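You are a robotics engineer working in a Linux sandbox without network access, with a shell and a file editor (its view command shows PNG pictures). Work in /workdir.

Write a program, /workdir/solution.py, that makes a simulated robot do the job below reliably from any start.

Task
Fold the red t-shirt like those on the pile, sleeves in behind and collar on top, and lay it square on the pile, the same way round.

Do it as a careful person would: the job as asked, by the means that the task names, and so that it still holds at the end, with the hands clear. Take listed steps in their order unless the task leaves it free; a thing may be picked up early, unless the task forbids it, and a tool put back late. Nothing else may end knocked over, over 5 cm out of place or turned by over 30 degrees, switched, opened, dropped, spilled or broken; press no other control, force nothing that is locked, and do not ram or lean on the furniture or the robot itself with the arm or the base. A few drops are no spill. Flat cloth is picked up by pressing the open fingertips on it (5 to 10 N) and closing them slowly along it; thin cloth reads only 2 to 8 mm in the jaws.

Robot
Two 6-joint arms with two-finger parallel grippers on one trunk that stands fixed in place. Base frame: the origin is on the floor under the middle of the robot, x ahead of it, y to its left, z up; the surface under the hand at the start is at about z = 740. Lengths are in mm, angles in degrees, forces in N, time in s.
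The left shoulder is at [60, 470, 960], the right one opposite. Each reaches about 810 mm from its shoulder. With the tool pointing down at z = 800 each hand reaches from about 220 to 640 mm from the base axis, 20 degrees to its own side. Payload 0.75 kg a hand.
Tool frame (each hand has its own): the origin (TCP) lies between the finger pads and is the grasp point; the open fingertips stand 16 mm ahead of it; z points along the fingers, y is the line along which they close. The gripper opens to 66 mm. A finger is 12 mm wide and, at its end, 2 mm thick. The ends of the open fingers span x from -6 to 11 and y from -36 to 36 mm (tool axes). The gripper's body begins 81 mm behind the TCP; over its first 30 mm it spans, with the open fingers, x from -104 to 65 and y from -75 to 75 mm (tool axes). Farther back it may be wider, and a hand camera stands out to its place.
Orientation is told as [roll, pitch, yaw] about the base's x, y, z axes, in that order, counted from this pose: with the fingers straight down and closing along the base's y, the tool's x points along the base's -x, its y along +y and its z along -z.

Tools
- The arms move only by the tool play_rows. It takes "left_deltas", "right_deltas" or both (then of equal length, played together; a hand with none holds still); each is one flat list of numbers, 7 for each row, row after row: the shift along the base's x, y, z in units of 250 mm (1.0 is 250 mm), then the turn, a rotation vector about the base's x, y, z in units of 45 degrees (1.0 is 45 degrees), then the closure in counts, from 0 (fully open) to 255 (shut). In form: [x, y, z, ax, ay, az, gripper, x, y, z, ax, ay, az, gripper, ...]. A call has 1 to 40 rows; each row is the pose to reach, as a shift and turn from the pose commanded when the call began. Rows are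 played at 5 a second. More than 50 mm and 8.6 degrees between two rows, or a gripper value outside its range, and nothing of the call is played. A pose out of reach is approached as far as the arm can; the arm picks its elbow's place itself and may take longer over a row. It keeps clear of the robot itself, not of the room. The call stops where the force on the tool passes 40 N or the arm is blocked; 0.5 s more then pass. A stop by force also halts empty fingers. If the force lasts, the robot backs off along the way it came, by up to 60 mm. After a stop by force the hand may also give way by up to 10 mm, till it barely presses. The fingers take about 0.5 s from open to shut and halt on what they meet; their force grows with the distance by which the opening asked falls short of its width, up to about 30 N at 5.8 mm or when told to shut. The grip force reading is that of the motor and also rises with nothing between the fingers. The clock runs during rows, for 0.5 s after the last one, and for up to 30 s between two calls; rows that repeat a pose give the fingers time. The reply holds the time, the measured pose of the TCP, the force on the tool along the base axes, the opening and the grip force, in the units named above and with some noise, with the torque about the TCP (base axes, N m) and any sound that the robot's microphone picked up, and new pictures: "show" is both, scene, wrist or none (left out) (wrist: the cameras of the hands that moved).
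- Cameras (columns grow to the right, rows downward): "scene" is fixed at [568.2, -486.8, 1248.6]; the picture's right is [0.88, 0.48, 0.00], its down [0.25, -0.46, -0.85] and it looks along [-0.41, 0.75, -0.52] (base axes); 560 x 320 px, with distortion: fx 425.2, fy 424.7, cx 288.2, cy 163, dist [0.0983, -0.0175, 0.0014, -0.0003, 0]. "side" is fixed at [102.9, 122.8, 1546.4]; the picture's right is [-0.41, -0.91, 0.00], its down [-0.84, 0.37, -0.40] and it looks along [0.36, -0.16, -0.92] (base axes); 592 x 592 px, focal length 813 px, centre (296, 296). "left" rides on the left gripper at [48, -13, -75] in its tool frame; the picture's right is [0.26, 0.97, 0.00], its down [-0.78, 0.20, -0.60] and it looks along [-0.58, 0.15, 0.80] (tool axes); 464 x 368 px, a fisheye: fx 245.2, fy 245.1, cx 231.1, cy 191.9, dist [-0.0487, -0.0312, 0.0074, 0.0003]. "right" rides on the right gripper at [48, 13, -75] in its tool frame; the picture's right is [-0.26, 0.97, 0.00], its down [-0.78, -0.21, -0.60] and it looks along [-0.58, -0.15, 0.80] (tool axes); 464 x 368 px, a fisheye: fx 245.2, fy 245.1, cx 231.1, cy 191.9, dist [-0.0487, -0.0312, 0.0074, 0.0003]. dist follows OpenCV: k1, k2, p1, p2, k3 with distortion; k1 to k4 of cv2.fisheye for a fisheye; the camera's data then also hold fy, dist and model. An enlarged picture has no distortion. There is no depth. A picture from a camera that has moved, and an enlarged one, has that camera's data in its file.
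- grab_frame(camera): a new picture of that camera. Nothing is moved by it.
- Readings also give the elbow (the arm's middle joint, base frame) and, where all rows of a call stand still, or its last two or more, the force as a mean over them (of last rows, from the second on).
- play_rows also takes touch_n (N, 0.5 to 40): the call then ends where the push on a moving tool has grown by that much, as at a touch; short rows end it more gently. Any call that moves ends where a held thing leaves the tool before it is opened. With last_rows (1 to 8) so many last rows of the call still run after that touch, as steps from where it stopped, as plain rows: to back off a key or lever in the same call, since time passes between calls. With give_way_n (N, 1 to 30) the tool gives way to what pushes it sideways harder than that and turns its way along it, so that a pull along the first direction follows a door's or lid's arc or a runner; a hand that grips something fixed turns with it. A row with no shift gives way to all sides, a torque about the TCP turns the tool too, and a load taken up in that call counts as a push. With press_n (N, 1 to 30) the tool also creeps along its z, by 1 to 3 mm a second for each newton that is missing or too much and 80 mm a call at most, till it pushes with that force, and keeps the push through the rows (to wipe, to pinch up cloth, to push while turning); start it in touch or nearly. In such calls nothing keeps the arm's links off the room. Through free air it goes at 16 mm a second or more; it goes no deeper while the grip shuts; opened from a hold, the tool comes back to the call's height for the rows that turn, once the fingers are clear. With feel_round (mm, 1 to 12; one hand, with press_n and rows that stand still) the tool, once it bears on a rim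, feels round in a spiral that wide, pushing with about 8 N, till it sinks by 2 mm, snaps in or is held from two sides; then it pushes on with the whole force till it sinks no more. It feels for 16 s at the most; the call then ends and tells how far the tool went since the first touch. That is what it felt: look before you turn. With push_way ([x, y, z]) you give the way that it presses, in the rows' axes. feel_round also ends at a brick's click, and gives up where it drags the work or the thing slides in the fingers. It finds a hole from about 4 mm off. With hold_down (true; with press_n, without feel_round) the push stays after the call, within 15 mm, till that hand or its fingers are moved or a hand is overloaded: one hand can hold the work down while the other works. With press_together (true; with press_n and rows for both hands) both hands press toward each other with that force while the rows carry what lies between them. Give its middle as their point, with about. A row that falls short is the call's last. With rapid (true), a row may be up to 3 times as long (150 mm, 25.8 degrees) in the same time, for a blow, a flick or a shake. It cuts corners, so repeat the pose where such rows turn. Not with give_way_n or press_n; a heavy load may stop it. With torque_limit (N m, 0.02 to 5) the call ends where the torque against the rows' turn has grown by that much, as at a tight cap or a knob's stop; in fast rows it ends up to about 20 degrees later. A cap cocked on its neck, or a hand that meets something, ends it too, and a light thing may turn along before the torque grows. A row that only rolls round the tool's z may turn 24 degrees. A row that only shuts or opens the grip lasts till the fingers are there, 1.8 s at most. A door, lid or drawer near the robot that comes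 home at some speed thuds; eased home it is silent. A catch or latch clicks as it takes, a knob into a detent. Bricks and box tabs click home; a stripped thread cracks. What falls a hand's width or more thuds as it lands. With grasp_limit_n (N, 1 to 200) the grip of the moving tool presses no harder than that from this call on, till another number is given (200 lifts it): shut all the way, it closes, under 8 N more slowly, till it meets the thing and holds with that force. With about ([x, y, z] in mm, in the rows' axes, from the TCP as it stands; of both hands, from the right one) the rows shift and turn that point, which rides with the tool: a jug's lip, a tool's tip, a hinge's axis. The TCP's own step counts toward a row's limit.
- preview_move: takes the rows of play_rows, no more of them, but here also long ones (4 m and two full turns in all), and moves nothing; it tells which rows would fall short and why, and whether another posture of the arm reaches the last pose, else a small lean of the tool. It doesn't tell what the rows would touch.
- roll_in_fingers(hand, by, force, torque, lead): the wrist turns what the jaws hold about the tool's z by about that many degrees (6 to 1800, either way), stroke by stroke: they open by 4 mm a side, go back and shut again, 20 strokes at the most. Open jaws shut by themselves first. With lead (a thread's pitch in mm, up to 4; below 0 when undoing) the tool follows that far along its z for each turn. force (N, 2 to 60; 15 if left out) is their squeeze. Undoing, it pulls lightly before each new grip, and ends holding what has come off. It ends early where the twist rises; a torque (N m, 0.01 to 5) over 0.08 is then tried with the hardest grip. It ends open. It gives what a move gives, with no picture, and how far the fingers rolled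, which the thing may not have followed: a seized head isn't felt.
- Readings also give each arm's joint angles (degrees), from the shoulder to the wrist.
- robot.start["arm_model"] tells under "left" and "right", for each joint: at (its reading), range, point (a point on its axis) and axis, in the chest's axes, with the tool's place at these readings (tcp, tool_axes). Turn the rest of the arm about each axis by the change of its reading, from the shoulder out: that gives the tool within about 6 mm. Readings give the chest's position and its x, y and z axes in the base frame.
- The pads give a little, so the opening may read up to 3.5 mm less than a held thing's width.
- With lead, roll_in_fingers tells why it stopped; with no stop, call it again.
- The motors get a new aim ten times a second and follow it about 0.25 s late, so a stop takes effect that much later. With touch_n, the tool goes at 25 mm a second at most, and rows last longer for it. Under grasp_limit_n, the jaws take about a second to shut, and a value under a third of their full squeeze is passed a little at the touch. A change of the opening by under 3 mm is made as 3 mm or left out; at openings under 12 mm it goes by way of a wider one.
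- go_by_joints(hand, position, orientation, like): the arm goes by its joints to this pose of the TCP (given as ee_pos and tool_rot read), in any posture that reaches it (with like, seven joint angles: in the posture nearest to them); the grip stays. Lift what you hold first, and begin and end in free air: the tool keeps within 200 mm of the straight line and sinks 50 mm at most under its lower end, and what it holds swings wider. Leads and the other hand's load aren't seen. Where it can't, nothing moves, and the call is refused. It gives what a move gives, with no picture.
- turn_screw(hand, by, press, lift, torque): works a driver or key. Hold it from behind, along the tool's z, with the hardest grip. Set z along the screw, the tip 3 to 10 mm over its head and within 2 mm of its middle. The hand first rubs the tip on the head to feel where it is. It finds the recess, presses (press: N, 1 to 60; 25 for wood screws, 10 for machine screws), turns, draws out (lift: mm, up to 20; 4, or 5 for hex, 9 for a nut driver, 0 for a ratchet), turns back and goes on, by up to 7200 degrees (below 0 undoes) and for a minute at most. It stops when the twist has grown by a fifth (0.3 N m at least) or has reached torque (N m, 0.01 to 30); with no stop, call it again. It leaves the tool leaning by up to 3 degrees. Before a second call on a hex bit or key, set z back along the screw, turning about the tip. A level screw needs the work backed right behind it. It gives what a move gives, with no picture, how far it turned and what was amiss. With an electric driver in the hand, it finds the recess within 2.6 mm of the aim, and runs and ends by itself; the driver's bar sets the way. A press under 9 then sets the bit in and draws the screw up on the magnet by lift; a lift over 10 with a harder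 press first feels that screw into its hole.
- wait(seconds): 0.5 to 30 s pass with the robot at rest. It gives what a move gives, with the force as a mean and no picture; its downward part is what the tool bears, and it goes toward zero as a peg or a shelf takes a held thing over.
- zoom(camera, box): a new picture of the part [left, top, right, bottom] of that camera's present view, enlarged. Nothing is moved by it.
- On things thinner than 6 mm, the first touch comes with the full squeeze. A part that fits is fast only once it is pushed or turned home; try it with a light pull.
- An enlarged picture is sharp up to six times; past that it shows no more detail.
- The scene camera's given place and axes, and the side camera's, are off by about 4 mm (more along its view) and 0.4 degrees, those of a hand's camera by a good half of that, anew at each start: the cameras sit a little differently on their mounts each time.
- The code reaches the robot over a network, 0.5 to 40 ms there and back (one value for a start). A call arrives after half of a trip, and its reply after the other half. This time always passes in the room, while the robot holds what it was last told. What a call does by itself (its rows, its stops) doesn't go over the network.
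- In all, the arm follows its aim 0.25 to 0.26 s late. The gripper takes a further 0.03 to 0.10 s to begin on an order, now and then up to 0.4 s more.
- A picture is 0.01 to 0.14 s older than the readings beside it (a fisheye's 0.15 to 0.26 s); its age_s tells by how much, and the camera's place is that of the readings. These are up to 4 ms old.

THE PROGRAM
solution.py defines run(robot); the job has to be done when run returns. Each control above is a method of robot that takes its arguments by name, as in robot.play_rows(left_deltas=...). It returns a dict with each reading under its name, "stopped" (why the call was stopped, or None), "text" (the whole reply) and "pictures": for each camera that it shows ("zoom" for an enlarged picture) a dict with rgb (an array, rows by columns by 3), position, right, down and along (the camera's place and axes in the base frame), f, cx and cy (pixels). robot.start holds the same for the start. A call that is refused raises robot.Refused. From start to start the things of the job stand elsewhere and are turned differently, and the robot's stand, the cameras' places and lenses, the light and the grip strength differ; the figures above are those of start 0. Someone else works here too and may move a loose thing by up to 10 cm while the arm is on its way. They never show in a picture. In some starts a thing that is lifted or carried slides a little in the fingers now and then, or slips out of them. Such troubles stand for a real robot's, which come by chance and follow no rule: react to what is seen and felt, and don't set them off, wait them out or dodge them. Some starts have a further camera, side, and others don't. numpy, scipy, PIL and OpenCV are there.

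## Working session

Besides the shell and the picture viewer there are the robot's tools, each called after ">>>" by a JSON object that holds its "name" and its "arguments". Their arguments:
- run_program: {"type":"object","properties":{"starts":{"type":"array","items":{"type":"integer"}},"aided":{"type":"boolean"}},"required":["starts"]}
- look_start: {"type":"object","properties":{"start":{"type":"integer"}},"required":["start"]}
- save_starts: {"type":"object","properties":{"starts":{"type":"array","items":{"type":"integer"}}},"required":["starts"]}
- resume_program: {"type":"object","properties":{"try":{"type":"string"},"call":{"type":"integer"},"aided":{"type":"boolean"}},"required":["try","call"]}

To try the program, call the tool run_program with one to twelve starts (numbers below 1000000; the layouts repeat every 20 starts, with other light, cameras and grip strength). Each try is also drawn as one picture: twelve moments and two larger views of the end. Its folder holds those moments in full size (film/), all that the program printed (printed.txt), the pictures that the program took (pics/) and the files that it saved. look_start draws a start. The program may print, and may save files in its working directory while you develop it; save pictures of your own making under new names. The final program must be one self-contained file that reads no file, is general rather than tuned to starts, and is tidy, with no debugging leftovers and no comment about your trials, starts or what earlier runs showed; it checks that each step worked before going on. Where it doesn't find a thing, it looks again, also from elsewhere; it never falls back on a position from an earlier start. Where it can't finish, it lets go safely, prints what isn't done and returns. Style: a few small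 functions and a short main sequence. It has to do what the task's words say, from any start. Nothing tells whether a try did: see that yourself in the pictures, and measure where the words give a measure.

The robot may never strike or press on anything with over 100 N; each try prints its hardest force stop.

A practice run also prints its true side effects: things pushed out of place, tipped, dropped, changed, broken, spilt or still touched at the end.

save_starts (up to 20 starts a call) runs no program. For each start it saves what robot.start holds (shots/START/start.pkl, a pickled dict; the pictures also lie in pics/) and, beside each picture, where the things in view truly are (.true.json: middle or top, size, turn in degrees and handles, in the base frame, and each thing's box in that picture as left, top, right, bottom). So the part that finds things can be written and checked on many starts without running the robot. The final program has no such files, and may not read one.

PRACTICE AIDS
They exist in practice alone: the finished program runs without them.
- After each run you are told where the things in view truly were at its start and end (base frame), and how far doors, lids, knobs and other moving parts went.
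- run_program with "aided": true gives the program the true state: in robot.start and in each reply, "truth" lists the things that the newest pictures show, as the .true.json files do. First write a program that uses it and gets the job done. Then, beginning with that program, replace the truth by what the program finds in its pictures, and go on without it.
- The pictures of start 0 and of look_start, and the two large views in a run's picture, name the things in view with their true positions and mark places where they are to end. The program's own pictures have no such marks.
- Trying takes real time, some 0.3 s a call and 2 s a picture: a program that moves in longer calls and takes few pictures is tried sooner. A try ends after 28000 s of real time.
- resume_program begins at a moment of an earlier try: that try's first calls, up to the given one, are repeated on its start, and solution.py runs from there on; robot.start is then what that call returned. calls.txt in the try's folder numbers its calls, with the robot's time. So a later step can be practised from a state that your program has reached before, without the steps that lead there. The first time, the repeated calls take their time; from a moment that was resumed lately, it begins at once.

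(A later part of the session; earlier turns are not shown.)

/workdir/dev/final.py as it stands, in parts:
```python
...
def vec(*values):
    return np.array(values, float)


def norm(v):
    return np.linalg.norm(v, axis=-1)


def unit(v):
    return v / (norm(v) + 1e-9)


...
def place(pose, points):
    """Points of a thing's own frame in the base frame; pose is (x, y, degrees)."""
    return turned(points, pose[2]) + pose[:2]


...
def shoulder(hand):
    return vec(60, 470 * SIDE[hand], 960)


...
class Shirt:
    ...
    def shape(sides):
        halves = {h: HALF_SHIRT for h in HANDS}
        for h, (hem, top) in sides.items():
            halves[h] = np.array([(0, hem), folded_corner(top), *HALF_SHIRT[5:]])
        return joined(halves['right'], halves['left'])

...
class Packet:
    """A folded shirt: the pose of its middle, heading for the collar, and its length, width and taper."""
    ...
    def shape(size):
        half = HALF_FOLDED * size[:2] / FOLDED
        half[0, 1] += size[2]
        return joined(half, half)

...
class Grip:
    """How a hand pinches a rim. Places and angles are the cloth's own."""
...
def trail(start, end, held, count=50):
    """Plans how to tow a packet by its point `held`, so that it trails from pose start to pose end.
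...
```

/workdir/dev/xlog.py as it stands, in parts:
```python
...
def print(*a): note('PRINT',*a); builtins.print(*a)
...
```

View /workdir/dev/m1.png

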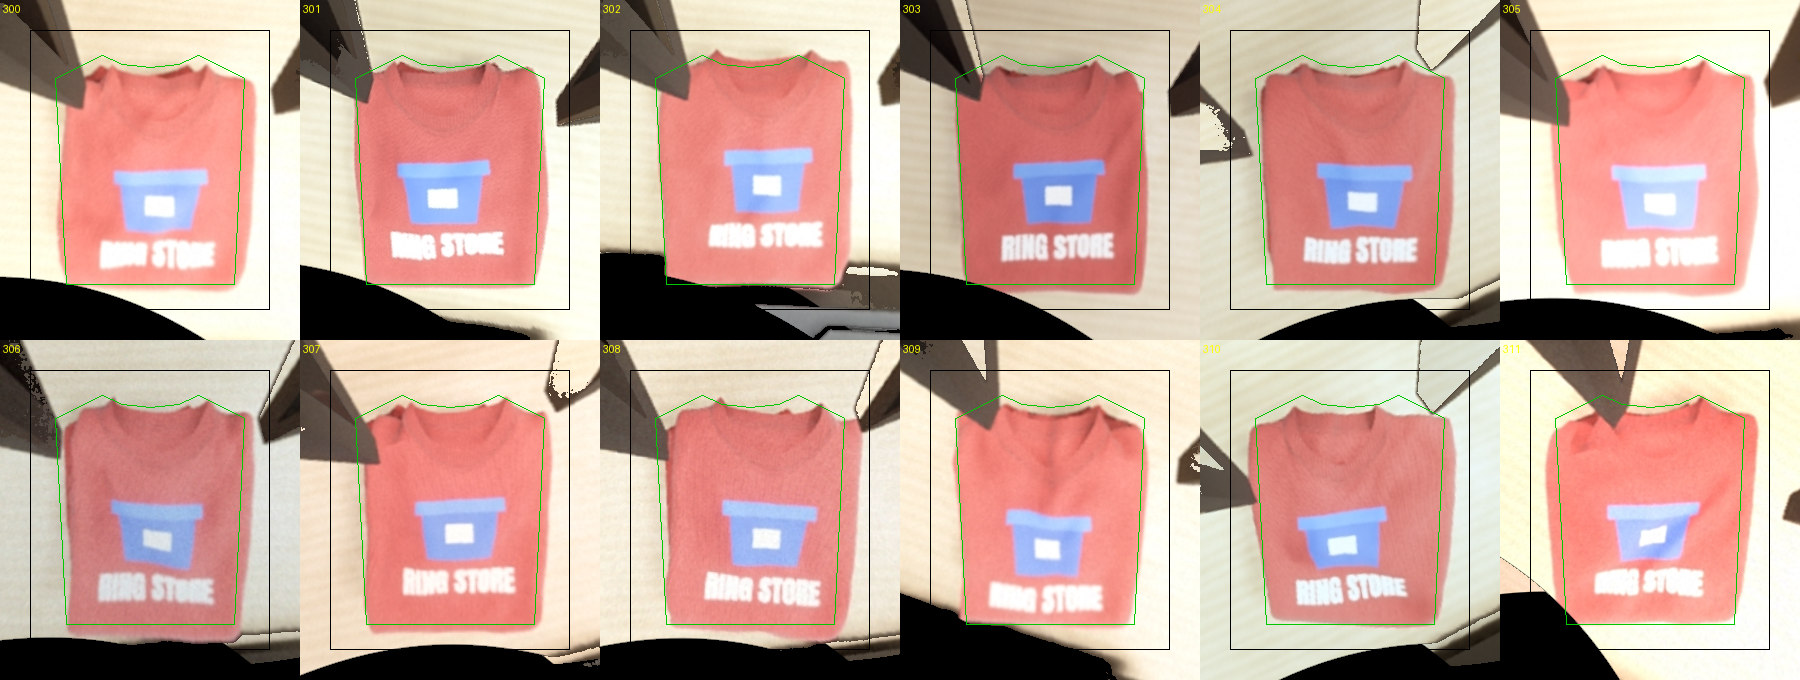

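View /workdir/runs/030_start310/film.png

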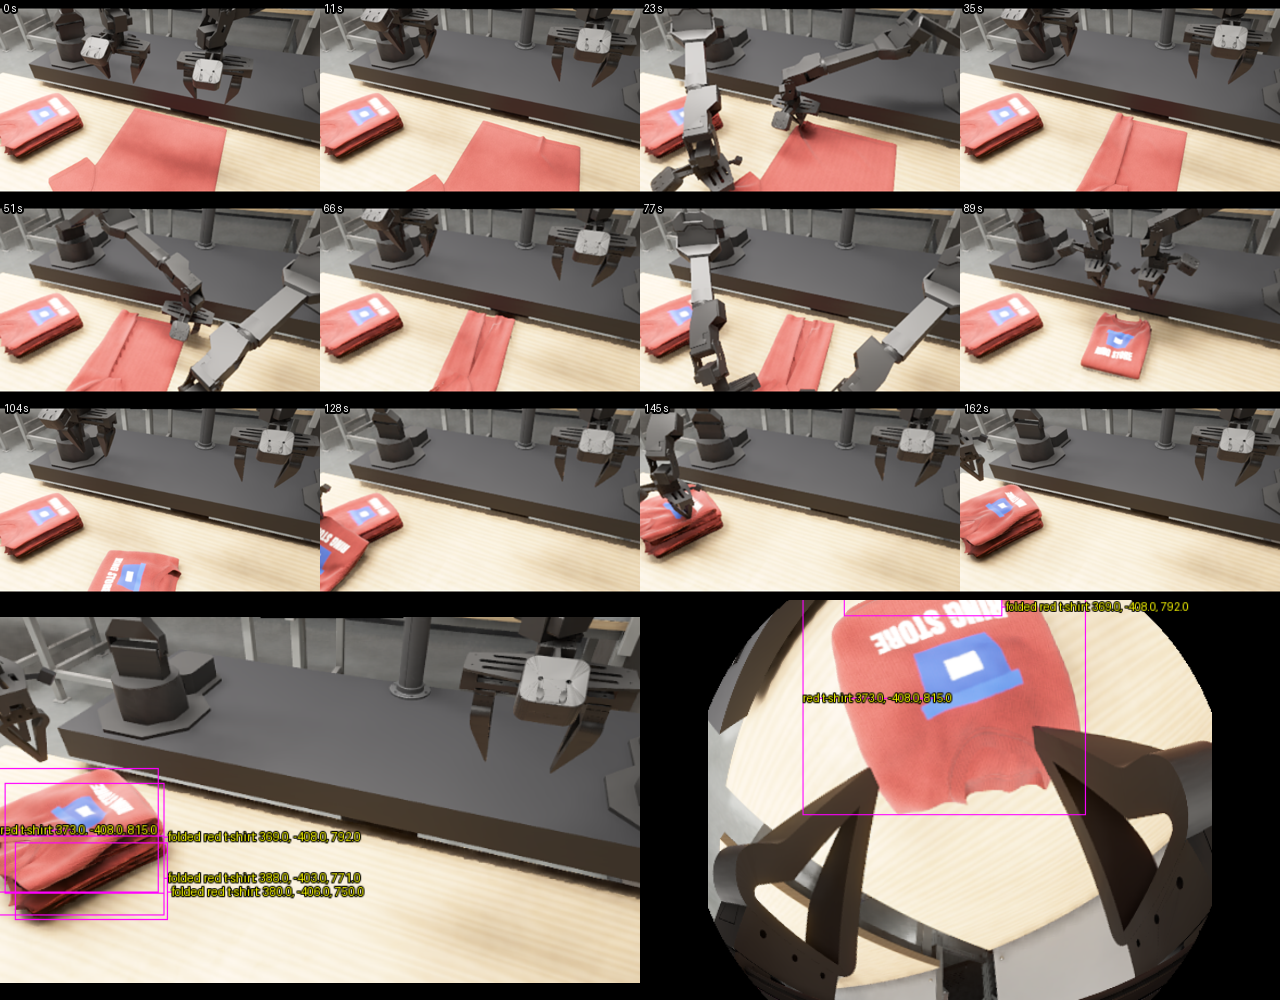

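>>> {"name": "run_program", "arguments": {"starts": [312,313,314,315,316,317,318,319,70402,81209,92310,103411]}}

```text
start 312: the program ran to its end; ended at 173 s after 115 calls; force stops 0; side effects: none; picture: runs/031_start312/film.png
truly, at the start (base frame, mm): red t-shirt middle [421.0, 0.0, 742.0], its own corners (two of the hem, then the upper outer ends) [[189.0, -167.0, 742.0], [190.0, 166.0, 742.0], [536.0, 252.0, 743.0], [536.0, -253.0, 743.0]], the middle of its top edge [624.0, 0.0, 742.0], 100% lying open; folded red t-shirt middle [456.0, -419.0, 792.0], turned -113.0 degrees; folded red t-shirt middle [461.0, -415.0, 771.0], turned -112.0 degrees; folded red t-shirt middle [453.0, -417.0, 750.0], turned -115.0 degrees
truly, at the end (base frame, mm): red t-shirt middle [437.0, -416.0, 814.0], its own corners (two of the hem, then the upper outer ends) [[514.0, -432.0, 812.0], [496.0, -459.0, 809.0], [493.0, -391.0, 811.0], [458.0, -482.0, 821.0]], the middle of its top edge [545.0, -467.0, 804.0], 28% lying open; folded red t-shirt middle [442.0, -421.0, 792.0], turned -116.0 degrees; folded red t-shirt middle [461.0, -415.0, 771.0], turned -112.0 degrees; folded red t-shirt middle [453.0, -417.0, 750.0], turned -115.0 degrees
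The shirt is folded and lies on the pile.

start 313: the program ran to its end; ended at 148 s after 91 calls; force stops 0; side effects: none; picture: runs/031_start313/film.png
truly, at the start (base frame, mm): red t-shirt middle [421.0, 0.0, 742.0], its own corners (two of the hem, then the upper outer ends) [[189.0, -167.0, 742.0], [190.0, 166.0, 742.0], [536.0, 252.0, 743.0], [536.0, -253.0, 743.0]], the middle of its top edge [624.0, 0.0, 742.0], 100% lying open; folded red t-shirt middle [386.0, -448.0, 792.0], turned -65.0 degrees; folded red t-shirt middle [389.0, -445.0, 771.0], turned -64.0 degrees; folded red t-shirt middle [387.0, -453.0, 750.0], turned -66.0 degrees
truly, at the end (base frame, mm): red t-shirt middle [372.0, -448.0, 814.0], its own corners (two of the hem, then the upper outer ends) [[457.0, -398.0, 816.0], [462.0, -432.0, 813.0], [411.0, -408.0, 814.0], [351.0, -432.0, 811.0]], the middle of its top edge [471.0, -405.0, 812.0], 28% lying open; folded red t-shirt middle [378.0, -461.0, 792.0], turned -67.0 degrees; folded red t-shirt middle [389.0, -446.0, 771.0], turned -64.0 degrees; folded red t-shirt middle [387.0, -453.0, 750.0], turned -66.0 degrees
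The shirt is folded and lies on the pile.

start 314: the program ran to its end; ended at 150 s after 102 calls; force stops 0; side effects: none; picture: runs/031_start314/film.png
truly, at the start (base frame, mm): red t-shirt middle [421.0, 0.0, 742.0], its own corners (two of the hem, then the upper outer ends) [[189.0, -167.0, 742.0], [190.0, 166.0, 742.0], [536.0, 252.0, 743.0], [536.0, -253.0, 743.0]], the middle of its top edge [624.0, 0.0, 742.0], 100% lying open; folded red t-shirt middle [442.0, -400.0, 792.0], turned -114.0 degrees; folded red t-shirt middle [447.0, -396.0, 771.0], turned -113.0 degrees
truly, at the end (base frame, mm): red t-shirt middle [426.0, -405.0, 814.0], its own corners (two of the hem, then the upper outer ends) [[505.0, -405.0, 812.0], [485.0, -441.0, 811.0], [494.0, -397.0, 814.0], [438.0, -476.0, 817.0]], the middle of its top edge [541.0, -451.0, 802.0], 30% lying open; folded red t-shirt middle [436.0, -402.0, 792.0], turned -115.0 degrees; folded red t-shirt middle [447.0, -396.0, 771.0], turned -113.0 degrees; folded red t-shirt middle [439.0, -397.0, 750.0], turned -115.0 degrees
The shirt is folded and lies on the pile.

start 315: the program ran to its end; ended at 138 s after 92 calls; force stops 0; side effects: none; picture: runs/031_start315/film.png
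truly, at the start (base frame, mm): red t-shirt middle [421.0, 0.0, 742.0], its own corners (two of the hem, then the upper outer ends) [[190.0, -167.0, 742.0], [190.0, 166.0, 742.0], [536.0, 252.0, 743.0], [536.0, -252.0, 743.0]], the middle of its top edge [624.0, 0.0, 742.0], 100% lying open; folded red t-shirt middle [450.0, -423.0, 792.0], turned -95.0 degrees; folded red t-shirt middle [455.0, -422.0, 771.0], turned -94.0 degrees; folded red t-shirt middle [449.0, -430.0, 750.0], turned -97.0 degrees
truly, at the end (base frame, mm): red t-shirt middle [427.0, -420.0, 814.0], its own corners (two of the hem, then the upper outer ends) [[500.0, -408.0, 813.0], [495.0, -440.0, 812.0], [467.0, -368.0, 812.0], [472.0, -478.0, 821.0]], the middle of its top edge [547.0, -427.0, 804.0], 28% lying open; folded red t-shirt middle [441.0, -430.0, 792.0], turned -97.0 degrees; folded red t-shirt middle [455.0, -422.0, 771.0], turned -94.0 degrees; folded red t-shirt middle [449.0, -430.0, 750.0], turned -97.0 degrees
The shirt is folded and lies on the pile.

start 316: the program ran to its end; ended at 152 s after 101 calls; force stops 0; side effects: none; picture: runs/031_start316/film.png
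truly, at the start (base frame, mm): red t-shirt middle [421.0, 0.0, 742.0], its own corners (two of the hem, then the upper outer ends) [[189.0, -167.0, 742.0], [190.0, 166.0, 742.0], [536.0, 252.0, 743.0], [536.0, -253.0, 743.0]], the middle of its top edge [624.0, 0.0, 742.0], 100% lying open; folded red t-shirt middle [443.0, -385.0, 792.0], turned -100.0 degrees; folded red t-shirt middle [448.0, -388.0, 771.0], turned -99.0 degrees; folded red t-shirt middle [441.0, -393.0, 750.0], turned -102.0 degrees
truly, at the end (base frame, mm): red t-shirt middle [430.0, -382.0, 814.0], its own corners (two of the hem, then the upper outer ends) [[525.0, -378.0, 817.0], [510.0, -437.0, 813.0], [483.0, -368.0, 817.0], [453.0, -396.0, 811.0]], the middle of its top edge [534.0, -410.0, 806.0], 28% lying open; folded red t-shirt middle [438.0, -389.0, 792.0], turned -101.0 degrees; folded red t-shirt middle [448.0, -388.0, 771.0], turned -99.0 degrees; folded red t-shirt middle [441.0, -393.0, 750.0], turned -102.0 degrees
The shirt is folded and lies on the pile.

start 317: the program ran to its end; ended at 147 s after 102 calls; force stops 0; side effects: none; picture: runs/031_start317/film.png
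truly, at the start (base frame, mm): red t-shirt middle [421.0, 0.0, 742.0], its own corners (two of the hem, then the upper outer ends) [[190.0, -167.0, 742.0], [190.0, 166.0, 742.0], [536.0, 252.0, 743.0], [536.0, -252.0, 743.0]], the middle of its top edge [624.0, 0.0, 742.0], 100% lying open; folded red t-shirt middle [462.0, -462.0, 792.0], turned -107.0 degrees
truly, at the end (base frame, mm): red t-shirt middle [444.0, -458.0, 816.0], its own corners (two of the hem, then the upper outer ends) [[537.0, -475.0, 816.0], [517.0, -496.0, 821.0], [487.0, -455.0, 812.0], [434.0, -447.0, 823.0]], the middle of its top edge [547.0, -488.0, 807.0], 27% lying open; folded red t-shirt middle [452.0, -467.0, 792.0], turned -110.0 degrees; folded red t-shirt middle [467.0, -461.0, 771.0], turned -106.0 degrees; folded red t-shirt middle [460.0, -464.0, 750.0], turned -109.0 degrees
The shirt is folded and lies on the pile.

start 318: the program ran to its end; ended at 159 s after 106 calls; force stops 0; side effects: none; picture: runs/031_start318/film.png
truly, at the start (base frame, mm): red t-shirt middle [421.0, 0.0, 742.0], its own corners (two of the hem, then the upper outer ends) [[189.0, -167.0, 742.0], [190.0, 166.0, 742.0], [536.0, 252.0, 743.0], [536.0, -253.0, 743.0]], the middle of its top edge [624.0, 0.0, 742.0], 100% lying open; folded red t-shirt middle [307.0, -377.0, 792.0], turned -89.0 degrees; folded red t-shirt middle [314.0, -371.0, 771.0], turned -88.0 degrees; folded red t-shirt middle [307.0, -379.0, 750.0], turned -91.0 degrees
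truly, at the end (base frame, mm): red t-shirt middle [295.0, -380.0, 814.0], its own corners (two of the hem, then the upper outer ends) [[388.0, -337.0, 813.0], [368.0, -380.0, 817.0], [346.0, -362.0, 807.0], [327.0, -437.0, 820.0]], the middle of its top edge [408.0, -371.0, 801.0], 28% lying open; folded red t-shirt middle [291.0, -387.0, 792.0], turned -91.0 degrees; folded red t-shirt middle [314.0, -371.0, 771.0], turned -88.0 degrees; folded red t-shirt middle [307.0, -379.0, 750.0], turned -91.0 degrees
The shirt is folded and lies on the pile.

start 319: the program ran to its end; ended at 153 s after 103 calls; force stops 0; side effects: none; picture: runs/031_start319/film.png
truly, at the start (base frame, mm): red t-shirt middle [421.0, 0.0, 742.0], its own corners (two of the hem, then the upper outer ends) [[189.0, -167.0, 742.0], [190.0, 166.0, 742.0], [536.0, 252.0, 743.0], [536.0, -253.0, 743.0]], the middle of its top edge [624.0, 0.0, 742.0], 100% lying open; folded red t-shirt middle [374.0, -435.0, 792.0], turned -108.0 degrees; folded red t-shirt middle [379.0, -434.0, 771.0], turned -107.0 degrees; folded red t-shirt middle [372.0, -437.0, 750.0], turned -110.0 degrees
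truly, at the end (base frame, mm): red t-shirt middle [361.0, -432.0, 815.0], its own corners (two of the hem, then the upper outer ends) [[452.0, -439.0, 817.0], [438.0, -472.0, 812.0], [415.0, -388.0, 812.0], [363.0, -497.0, 819.0]], the middle of its top edge [464.0, -466.0, 804.0], 26% lying open; folded red t-shirt middle [360.0, -437.0, 792.0], turned -112.0 degrees; folded red t-shirt middle [379.0, -434.0, 771.0], turned -107.0 degrees; folded red t-shirt middle [372.0, -437.0, 750.0], turned -110.0 degrees
The shirt is folded and lies on the pile.

start 70402: the program ran to its end; ended at 182 s after 128 calls; force stops 0; side effects: none; picture: runs/031_start70402/film.png
truly, at the start (base frame, mm): red t-shirt middle [421.0, 0.0, 742.0], its own corners (two of the hem, then the upper outer ends) [[189.0, -167.0, 742.0], [190.0, 166.0, 742.0], [536.0, 252.0, 743.0], [536.0, -253.0, 743.0]], the middle of its top edge [624.0, 0.0, 742.0], 100% lying open; folded red t-shirt middle [305.0, -353.0, 792.0], turned -89.0 degrees; folded red t-shirt middle [312.0, -346.0, 771.0], turned -88.0 degrees; folded red t-shirt middle [305.0, -354.0, 750.0], turned -90.0 degrees
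truly, at the end (base frame, mm): red t-shirt middle [295.0, -352.0, 814.0], its own corners (two of the hem, then the upper outer ends) [[387.0, -330.0, 818.0], [388.0, -354.0, 815.0], [349.0, -315.0, 811.0], [334.0, -405.0, 816.0]], the middle of its top edge [398.0, -347.0, 811.0], 27% lying open; folded red t-shirt middle [301.0, -355.0, 792.0], turned -89.0 degrees; folded red t-shirt middle [313.0, -346.0, 771.0], turned -87.0 degrees; folded red t-shirt middle [305.0, -354.0, 750.0], turned -90.0 degrees
The shirt is folded and lies on the pile.

start 81209: the program ran to its end; ended at 144 s after 91 calls; force stops 0; side effects: none; picture: runs/031_start81209/film.png
truly, at the start (base frame, mm): red t-shirt middle [421.0, 0.0, 742.0], its own corners (two of the hem, then the upper outer ends) [[189.0, -167.0, 742.0], [190.0, 166.0, 742.0], [536.0, 252.0, 743.0], [536.0, -253.0, 743.0]], the middle of its top edge [624.0, 0.0, 742.0], 100% lying open; folded red t-shirt middle [342.0, -442.0, 792.0], turned -74.0 degrees; folded red t-shirt middle [347.0, -434.0, 771.0], turned -73.0 degrees; folded red t-shirt middle [344.0, -439.0, 750.0], turned -76.0 degrees
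truly, at the end (base frame, mm): red t-shirt middle [326.0, -447.0, 814.0], its own corners (two of the hem, then the upper outer ends) [[408.0, -386.0, 809.0], [410.0, -446.0, 812.0], [351.0, -401.0, 810.0], [338.0, -460.0, 818.0]], the middle of its top edge [438.0, -419.0, 804.0], 29% lying open; folded red t-shirt middle [336.0, -450.0, 792.0], turned -76.0 degrees; folded red t-shirt middle [347.0, -434.0, 771.0], turned -73.0 degrees; folded red t-shirt middle [344.0, -439.0, 750.0], turned -76.0 degrees
The shirt is folded and lies on the pile.

start 92310: the program ran to its end; ended at 169 s after 115 calls; force stops 0; side effects: none; picture: runs/031_start92310/film.png
truly, at the start (base frame, mm): red t-shirt middle [421.0, 0.0, 742.0], its own corners (two of the hem, then the upper outer ends) [[190.0, -167.0, 742.0], [190.0, 166.0, 742.0], [536.0, 252.0, 743.0], [536.0, -252.0, 743.0]], the middle of its top edge [624.0, 0.0, 742.0], 100% lying open; folded red t-shirt middle [383.0, -409.0, 792.0], turned -120.0 degrees; folded red t-shirt middle [388.0, -403.0, 771.0], turned -118.0 degrees; folded red t-shirt middle [380.0, -406.0, 750.0], turned -121.0 degrees
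truly, at the end (base frame, mm): red t-shirt middle [373.0, -410.0, 815.0], its own corners (two of the hem, then the upper outer ends) [[462.0, -444.0, 812.0], [435.0, -474.0, 812.0], [420.0, -405.0, 814.0], [379.0, -472.0, 819.0]], the middle of its top edge [470.0, -457.0, 808.0], 27% lying open; folded red t-shirt middle [365.0, -408.0, 792.0], turned -124.0 degrees; folded red t-shirt middle [388.0, -403.0, 771.0], turned -118.0 degrees; folded red t-shirt middle [380.0, -406.0, 750.0], turned -121.0 degrees
The shirt is folded and lies on the pile.

start 103411: the program ran to its end; ended at 161 s after 101 calls; force stops 0; side effects: none; picture: runs/031_start103411/film.png
truly, at the start (base frame, mm): red t-shirt middle [421.0, 0.0, 742.0], its own corners (two of the hem, then the upper outer ends) [[189.0, -167.0, 742.0], [190.0, 166.0, 742.0], [536.0, 252.0, 743.0], [536.0, -253.0, 743.0]], the middle of its top edge [624.0, 0.0, 742.0], 100% lying open; folded red t-shirt middle [404.0, -440.0, 792.0], turned -63.0 degrees; folded red t-shirt middle [406.0, -437.0, 771.0], turned -62.0 degrees; folded red t-shirt middle [405.0, -446.0, 750.0], turned -64.0 degrees
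truly, at the end (base frame, mm): red t-shirt middle [396.0, -446.0, 815.0], its own corners (two of the hem, then the upper outer ends) [[474.0, -383.0, 810.0], [493.0, -429.0, 812.0], [387.0, -398.0, 812.0], [457.0, -481.0, 816.0]], the middle of its top edge [492.0, -399.0, 805.0], 25% lying open; folded red t-shirt middle [398.0, -448.0, 792.0], turned -64.0 degrees; folded red t-shirt middle [406.0, -438.0, 771.0], turned -62.0 degrees; folded red t-shirt middle [405.0, -446.0, 750.0], turned -64.0 degrees
The shirt is folded and lies on the pile.
```

```bash
cd /workdir/dev; python3 wd.py $(ls ../runs | grep ^031_) ; cp m1.png m2.png; python3 ev.py 031
```

```text
031_start103411 [[165, 444], [179, 229], [179, 226]]
031_start312 [[171, 432], [177, 230], [185, 239]]
031_start313 [[166, 444], [183, 231], [193, 226]]
031_start314 [[170, 429], [193, 233], [206, 240]]
031_start315 [[173, 447], [181, 234], [190, 238]]
031_start316 [[173, 437], [188, 230], [192, 225]]
031_start317 [[168, 432], [189, 225], [191, 225]]
031_start318 [[168, 425], [185, 233], [188, 233]]
031_start319 [[174, 442], [174, 232], [182, 227]]
031_start70402 [[165, 431], [179, 226], [191, 223]]
031_start81209 [[176, 358], [193, 230], [166, 233]]
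031_start92310 [[179, 440], [186, 233], [190, 232]]
312 nudges 2 fit err [-2.  0. -5.] rear/front/right/left over [ 8. -4.  2.  2.] [18. -4. 10. -6.]
313 nudges 0 fit err [-3. -0. -1.] rear/front/right/left over [ 4. -8. 14. 10.] [ 4. -6. 10. 10.]
314 nudges 0 fit err [ 1. -1. -7.] rear/front/right/left over [ 24.   0.  16.   2.] [10. -0. 20. -8.]
315 nudges 0 fit err [-7.  3.  6.] rear/front/right/left over [20. -4.  8. -6.] [ 12. -10.   0.   0.]
316 nudges 1 fit err [-3. -0. -3.] rear/front/right/left over [10. -8. 14. 12.] [  4. -10.  16.  10.]
317 nudges 0 fit err [-0. -3.  6.] rear/front/right/left over [ 12. -18.  12. -10.] [  6. -14.   6.  -2.]
318 nudges 1 fit err [-8. -1.  4.] rear/front/right/left over [ 6.  2.  6. -2.] [ 6. -2.  8. -4.]
319 nudges 1 fit err [-4. -1.  2.] rear/front/right/left over [ 6. -8.  4. -6.] [ 6. -6.  8. -4.]
70402 nudges 3 fit err [-5. -8.  3.] rear/front/right/left over [-0. -2.  8. -4.] [-2. -8. 12. -6.]
81209 nudges 0 fit err [ 1. -2.  1.] rear/front/right/left over [10. -8. 10.  6.] [  8. -10.  14.   8.]
92310 nudges 2 fit err [ 2. -3. -2.] rear/front/right/left over [ 4. -6.  4. -0.] [ 8.  0. 10. -0.]
103411 nudges 1 fit err [ 5.  1. -4.] rear/front/right/left over [-4. -4. -6. -6.] [-2. -4. -2. -8.]
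```

View /workdir/dev/m1.png

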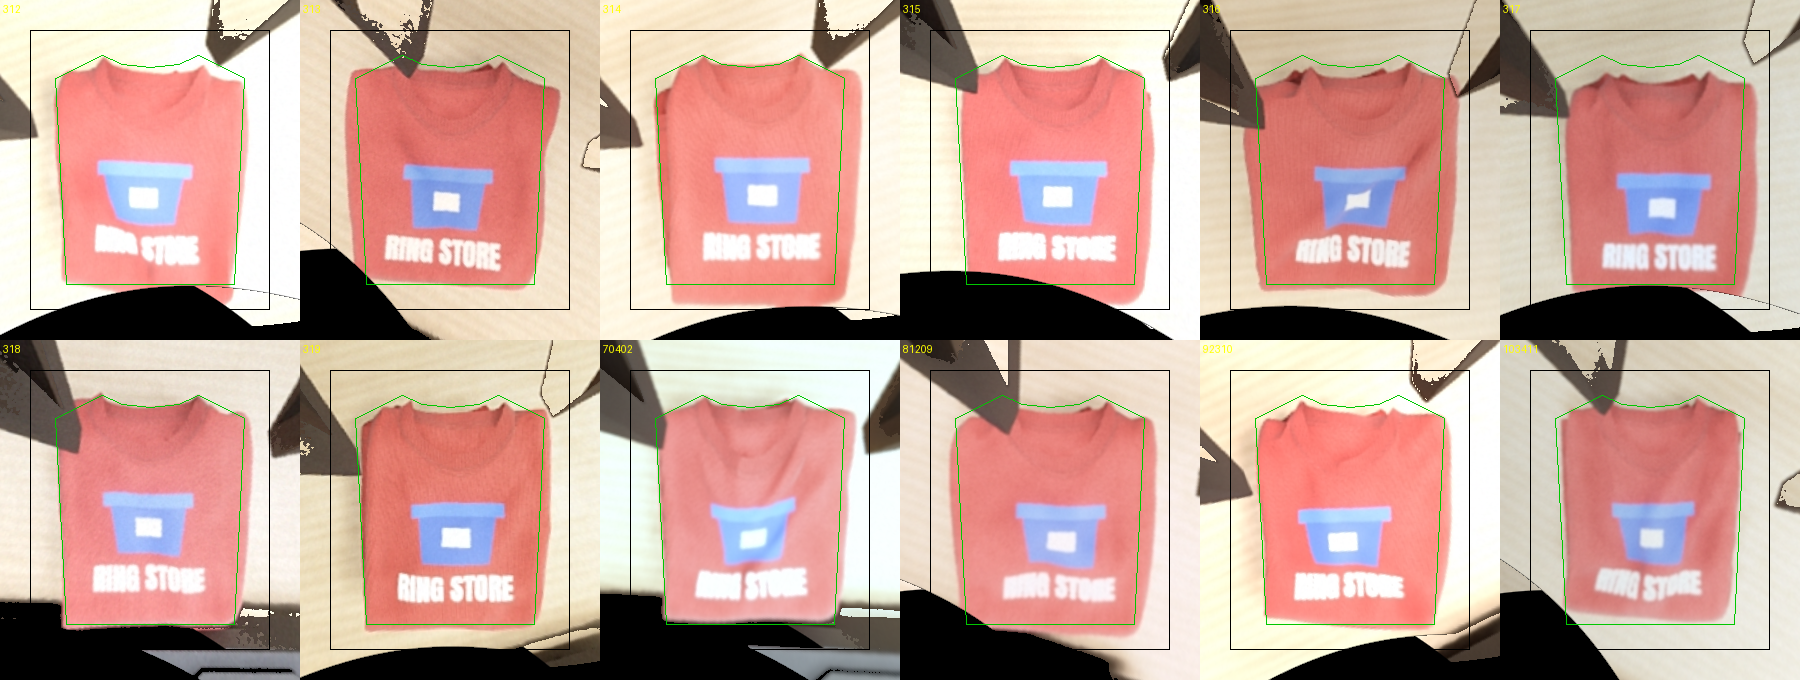

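```bash
cd /workdir/dev; cat > tq.py <<'E'
import numpy as np, final as F, itertools
grip=F.Grip(F.Packet.shape(np.r_[229,189,0])[0],F.unit(F.vec(1,1)),-45,gap=58,bite=44)
held=grip.held(); worst=[]
for x,y,a in itertools.product((295,385,475),(-345,-410,-475),(-33,0,33)):
    end=F.vec(x,y,a); tips,ang=F.trail(F.vec(470,-30,87),end,held); T=np.array(tips)
    miss=F.norm(T[-1,:2]-F.place(end,held-(13,5))); reach=F.norm(T[:,:2]-F.shoulder('right')[:2]).max()
    print(x,y,a,'miss %.1f heading %.1f reach %.0f minx %.0f'%(miss,ang[-1]-a,reach,T[:,0].min()))
E
python3 tq.py
python3 - <<'E'
import ast,re
src=open('/workdir/solution.py').read(); t=ast.parse(src)
names=[n.name for n in ast.walk(t) if isinstance(n,(ast.FunctionDef,ast.ClassDef))]
for n in t.body:
    if isinstance(n,ast.Assign):
        for x in ast.walk(n.targets[0]):
            if isinstance(x,ast.Name): names.append(x.id)
    if isinstance(n,(ast.Import,ast.ImportFrom)): names+= [a.asname or a.name for a in n.names]
print('unused',[n for n in names if len(re.findall(r'\b'+n+r'\b',src))<2])
print('file io', re.findall(r'open\(|pickle|truth|imwrite|\.save\(',src))
E
cmp /workdir/solution.py final.py && echo final; cat ../runs/03[01]_*/printed.txt | sort | uniq -c; ls ../runs/031_start314
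```

```text
295 -345 -33 miss 0.3 heading -2.6 reach 716 minx 182
295 -345 0 miss 0.4 heading -3.7 reach 716 minx 198
295 -345 33 miss 0.7 heading -4.7 reach 570 minx 245
295 -410 -33 miss 0.3 heading -2.5 reach 716 minx 182
295 -410 0 miss 0.3 heading -2.8 reach 671 minx 198
295 -410 33 miss 0.3 heading -4.5 reach 570 minx 245
295 -475 -33 miss 0.3 heading -2.4 reach 716 minx 183
295 -475 0 miss 0.4 heading -2.3 reach 629 minx 198
295 -475 33 miss 0.3 heading -4.4 reach 570 minx 245
385 -345 -33 miss 2.6 heading -1.8 reach 721 minx 270
385 -345 0 miss 2.4 heading -0.7 reach 720 minx 287
385 -345 33 miss 0.9 heading -1.1 reach 572 minx 335
385 -410 -33 miss 1.5 heading -1.2 reach 719 minx 271
385 -410 0 miss 0.7 heading -1.5 reach 717 minx 288
385 -410 33 miss 0.7 heading -1.7 reach 573 minx 335
385 -475 -33 miss 0.9 heading -1.3 reach 718 minx 272
385 -475 0 miss 0.4 heading -2.2 reach 716 minx 288
385 -475 33 miss 0.5 heading -2.4 reach 574 minx 335
475 -345 -33 miss 12.3 heading -5.6 reach 730 minx 351
475 -345 0 miss 8.4 heading 3.1 reach 727 minx 372
475 -345 33 miss 2.3 heading -1.6 reach 717 minx 425
475 -410 -33 miss 9.3 heading -0.6 reach 726 minx 354
475 -410 0 miss 3.7 heading 1.5 reach 720 minx 376
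475 -410 33 miss 1.3 heading 0.2 reach 621 minx 425
475 -475 -33 miss 6.7 heading 1.9 reach 724 minx 356
475 -475 0 miss 1.7 heading 0.4 reach 718 minx 377
475 -475 33 miss 0.7 heading -1.3 reach 619 minx 425
unused ['run']
file io []
final
     24 The shirt is folded and lies on the pile.
calls.txt
film
film.png
pics
printed.txt
solution.py
```

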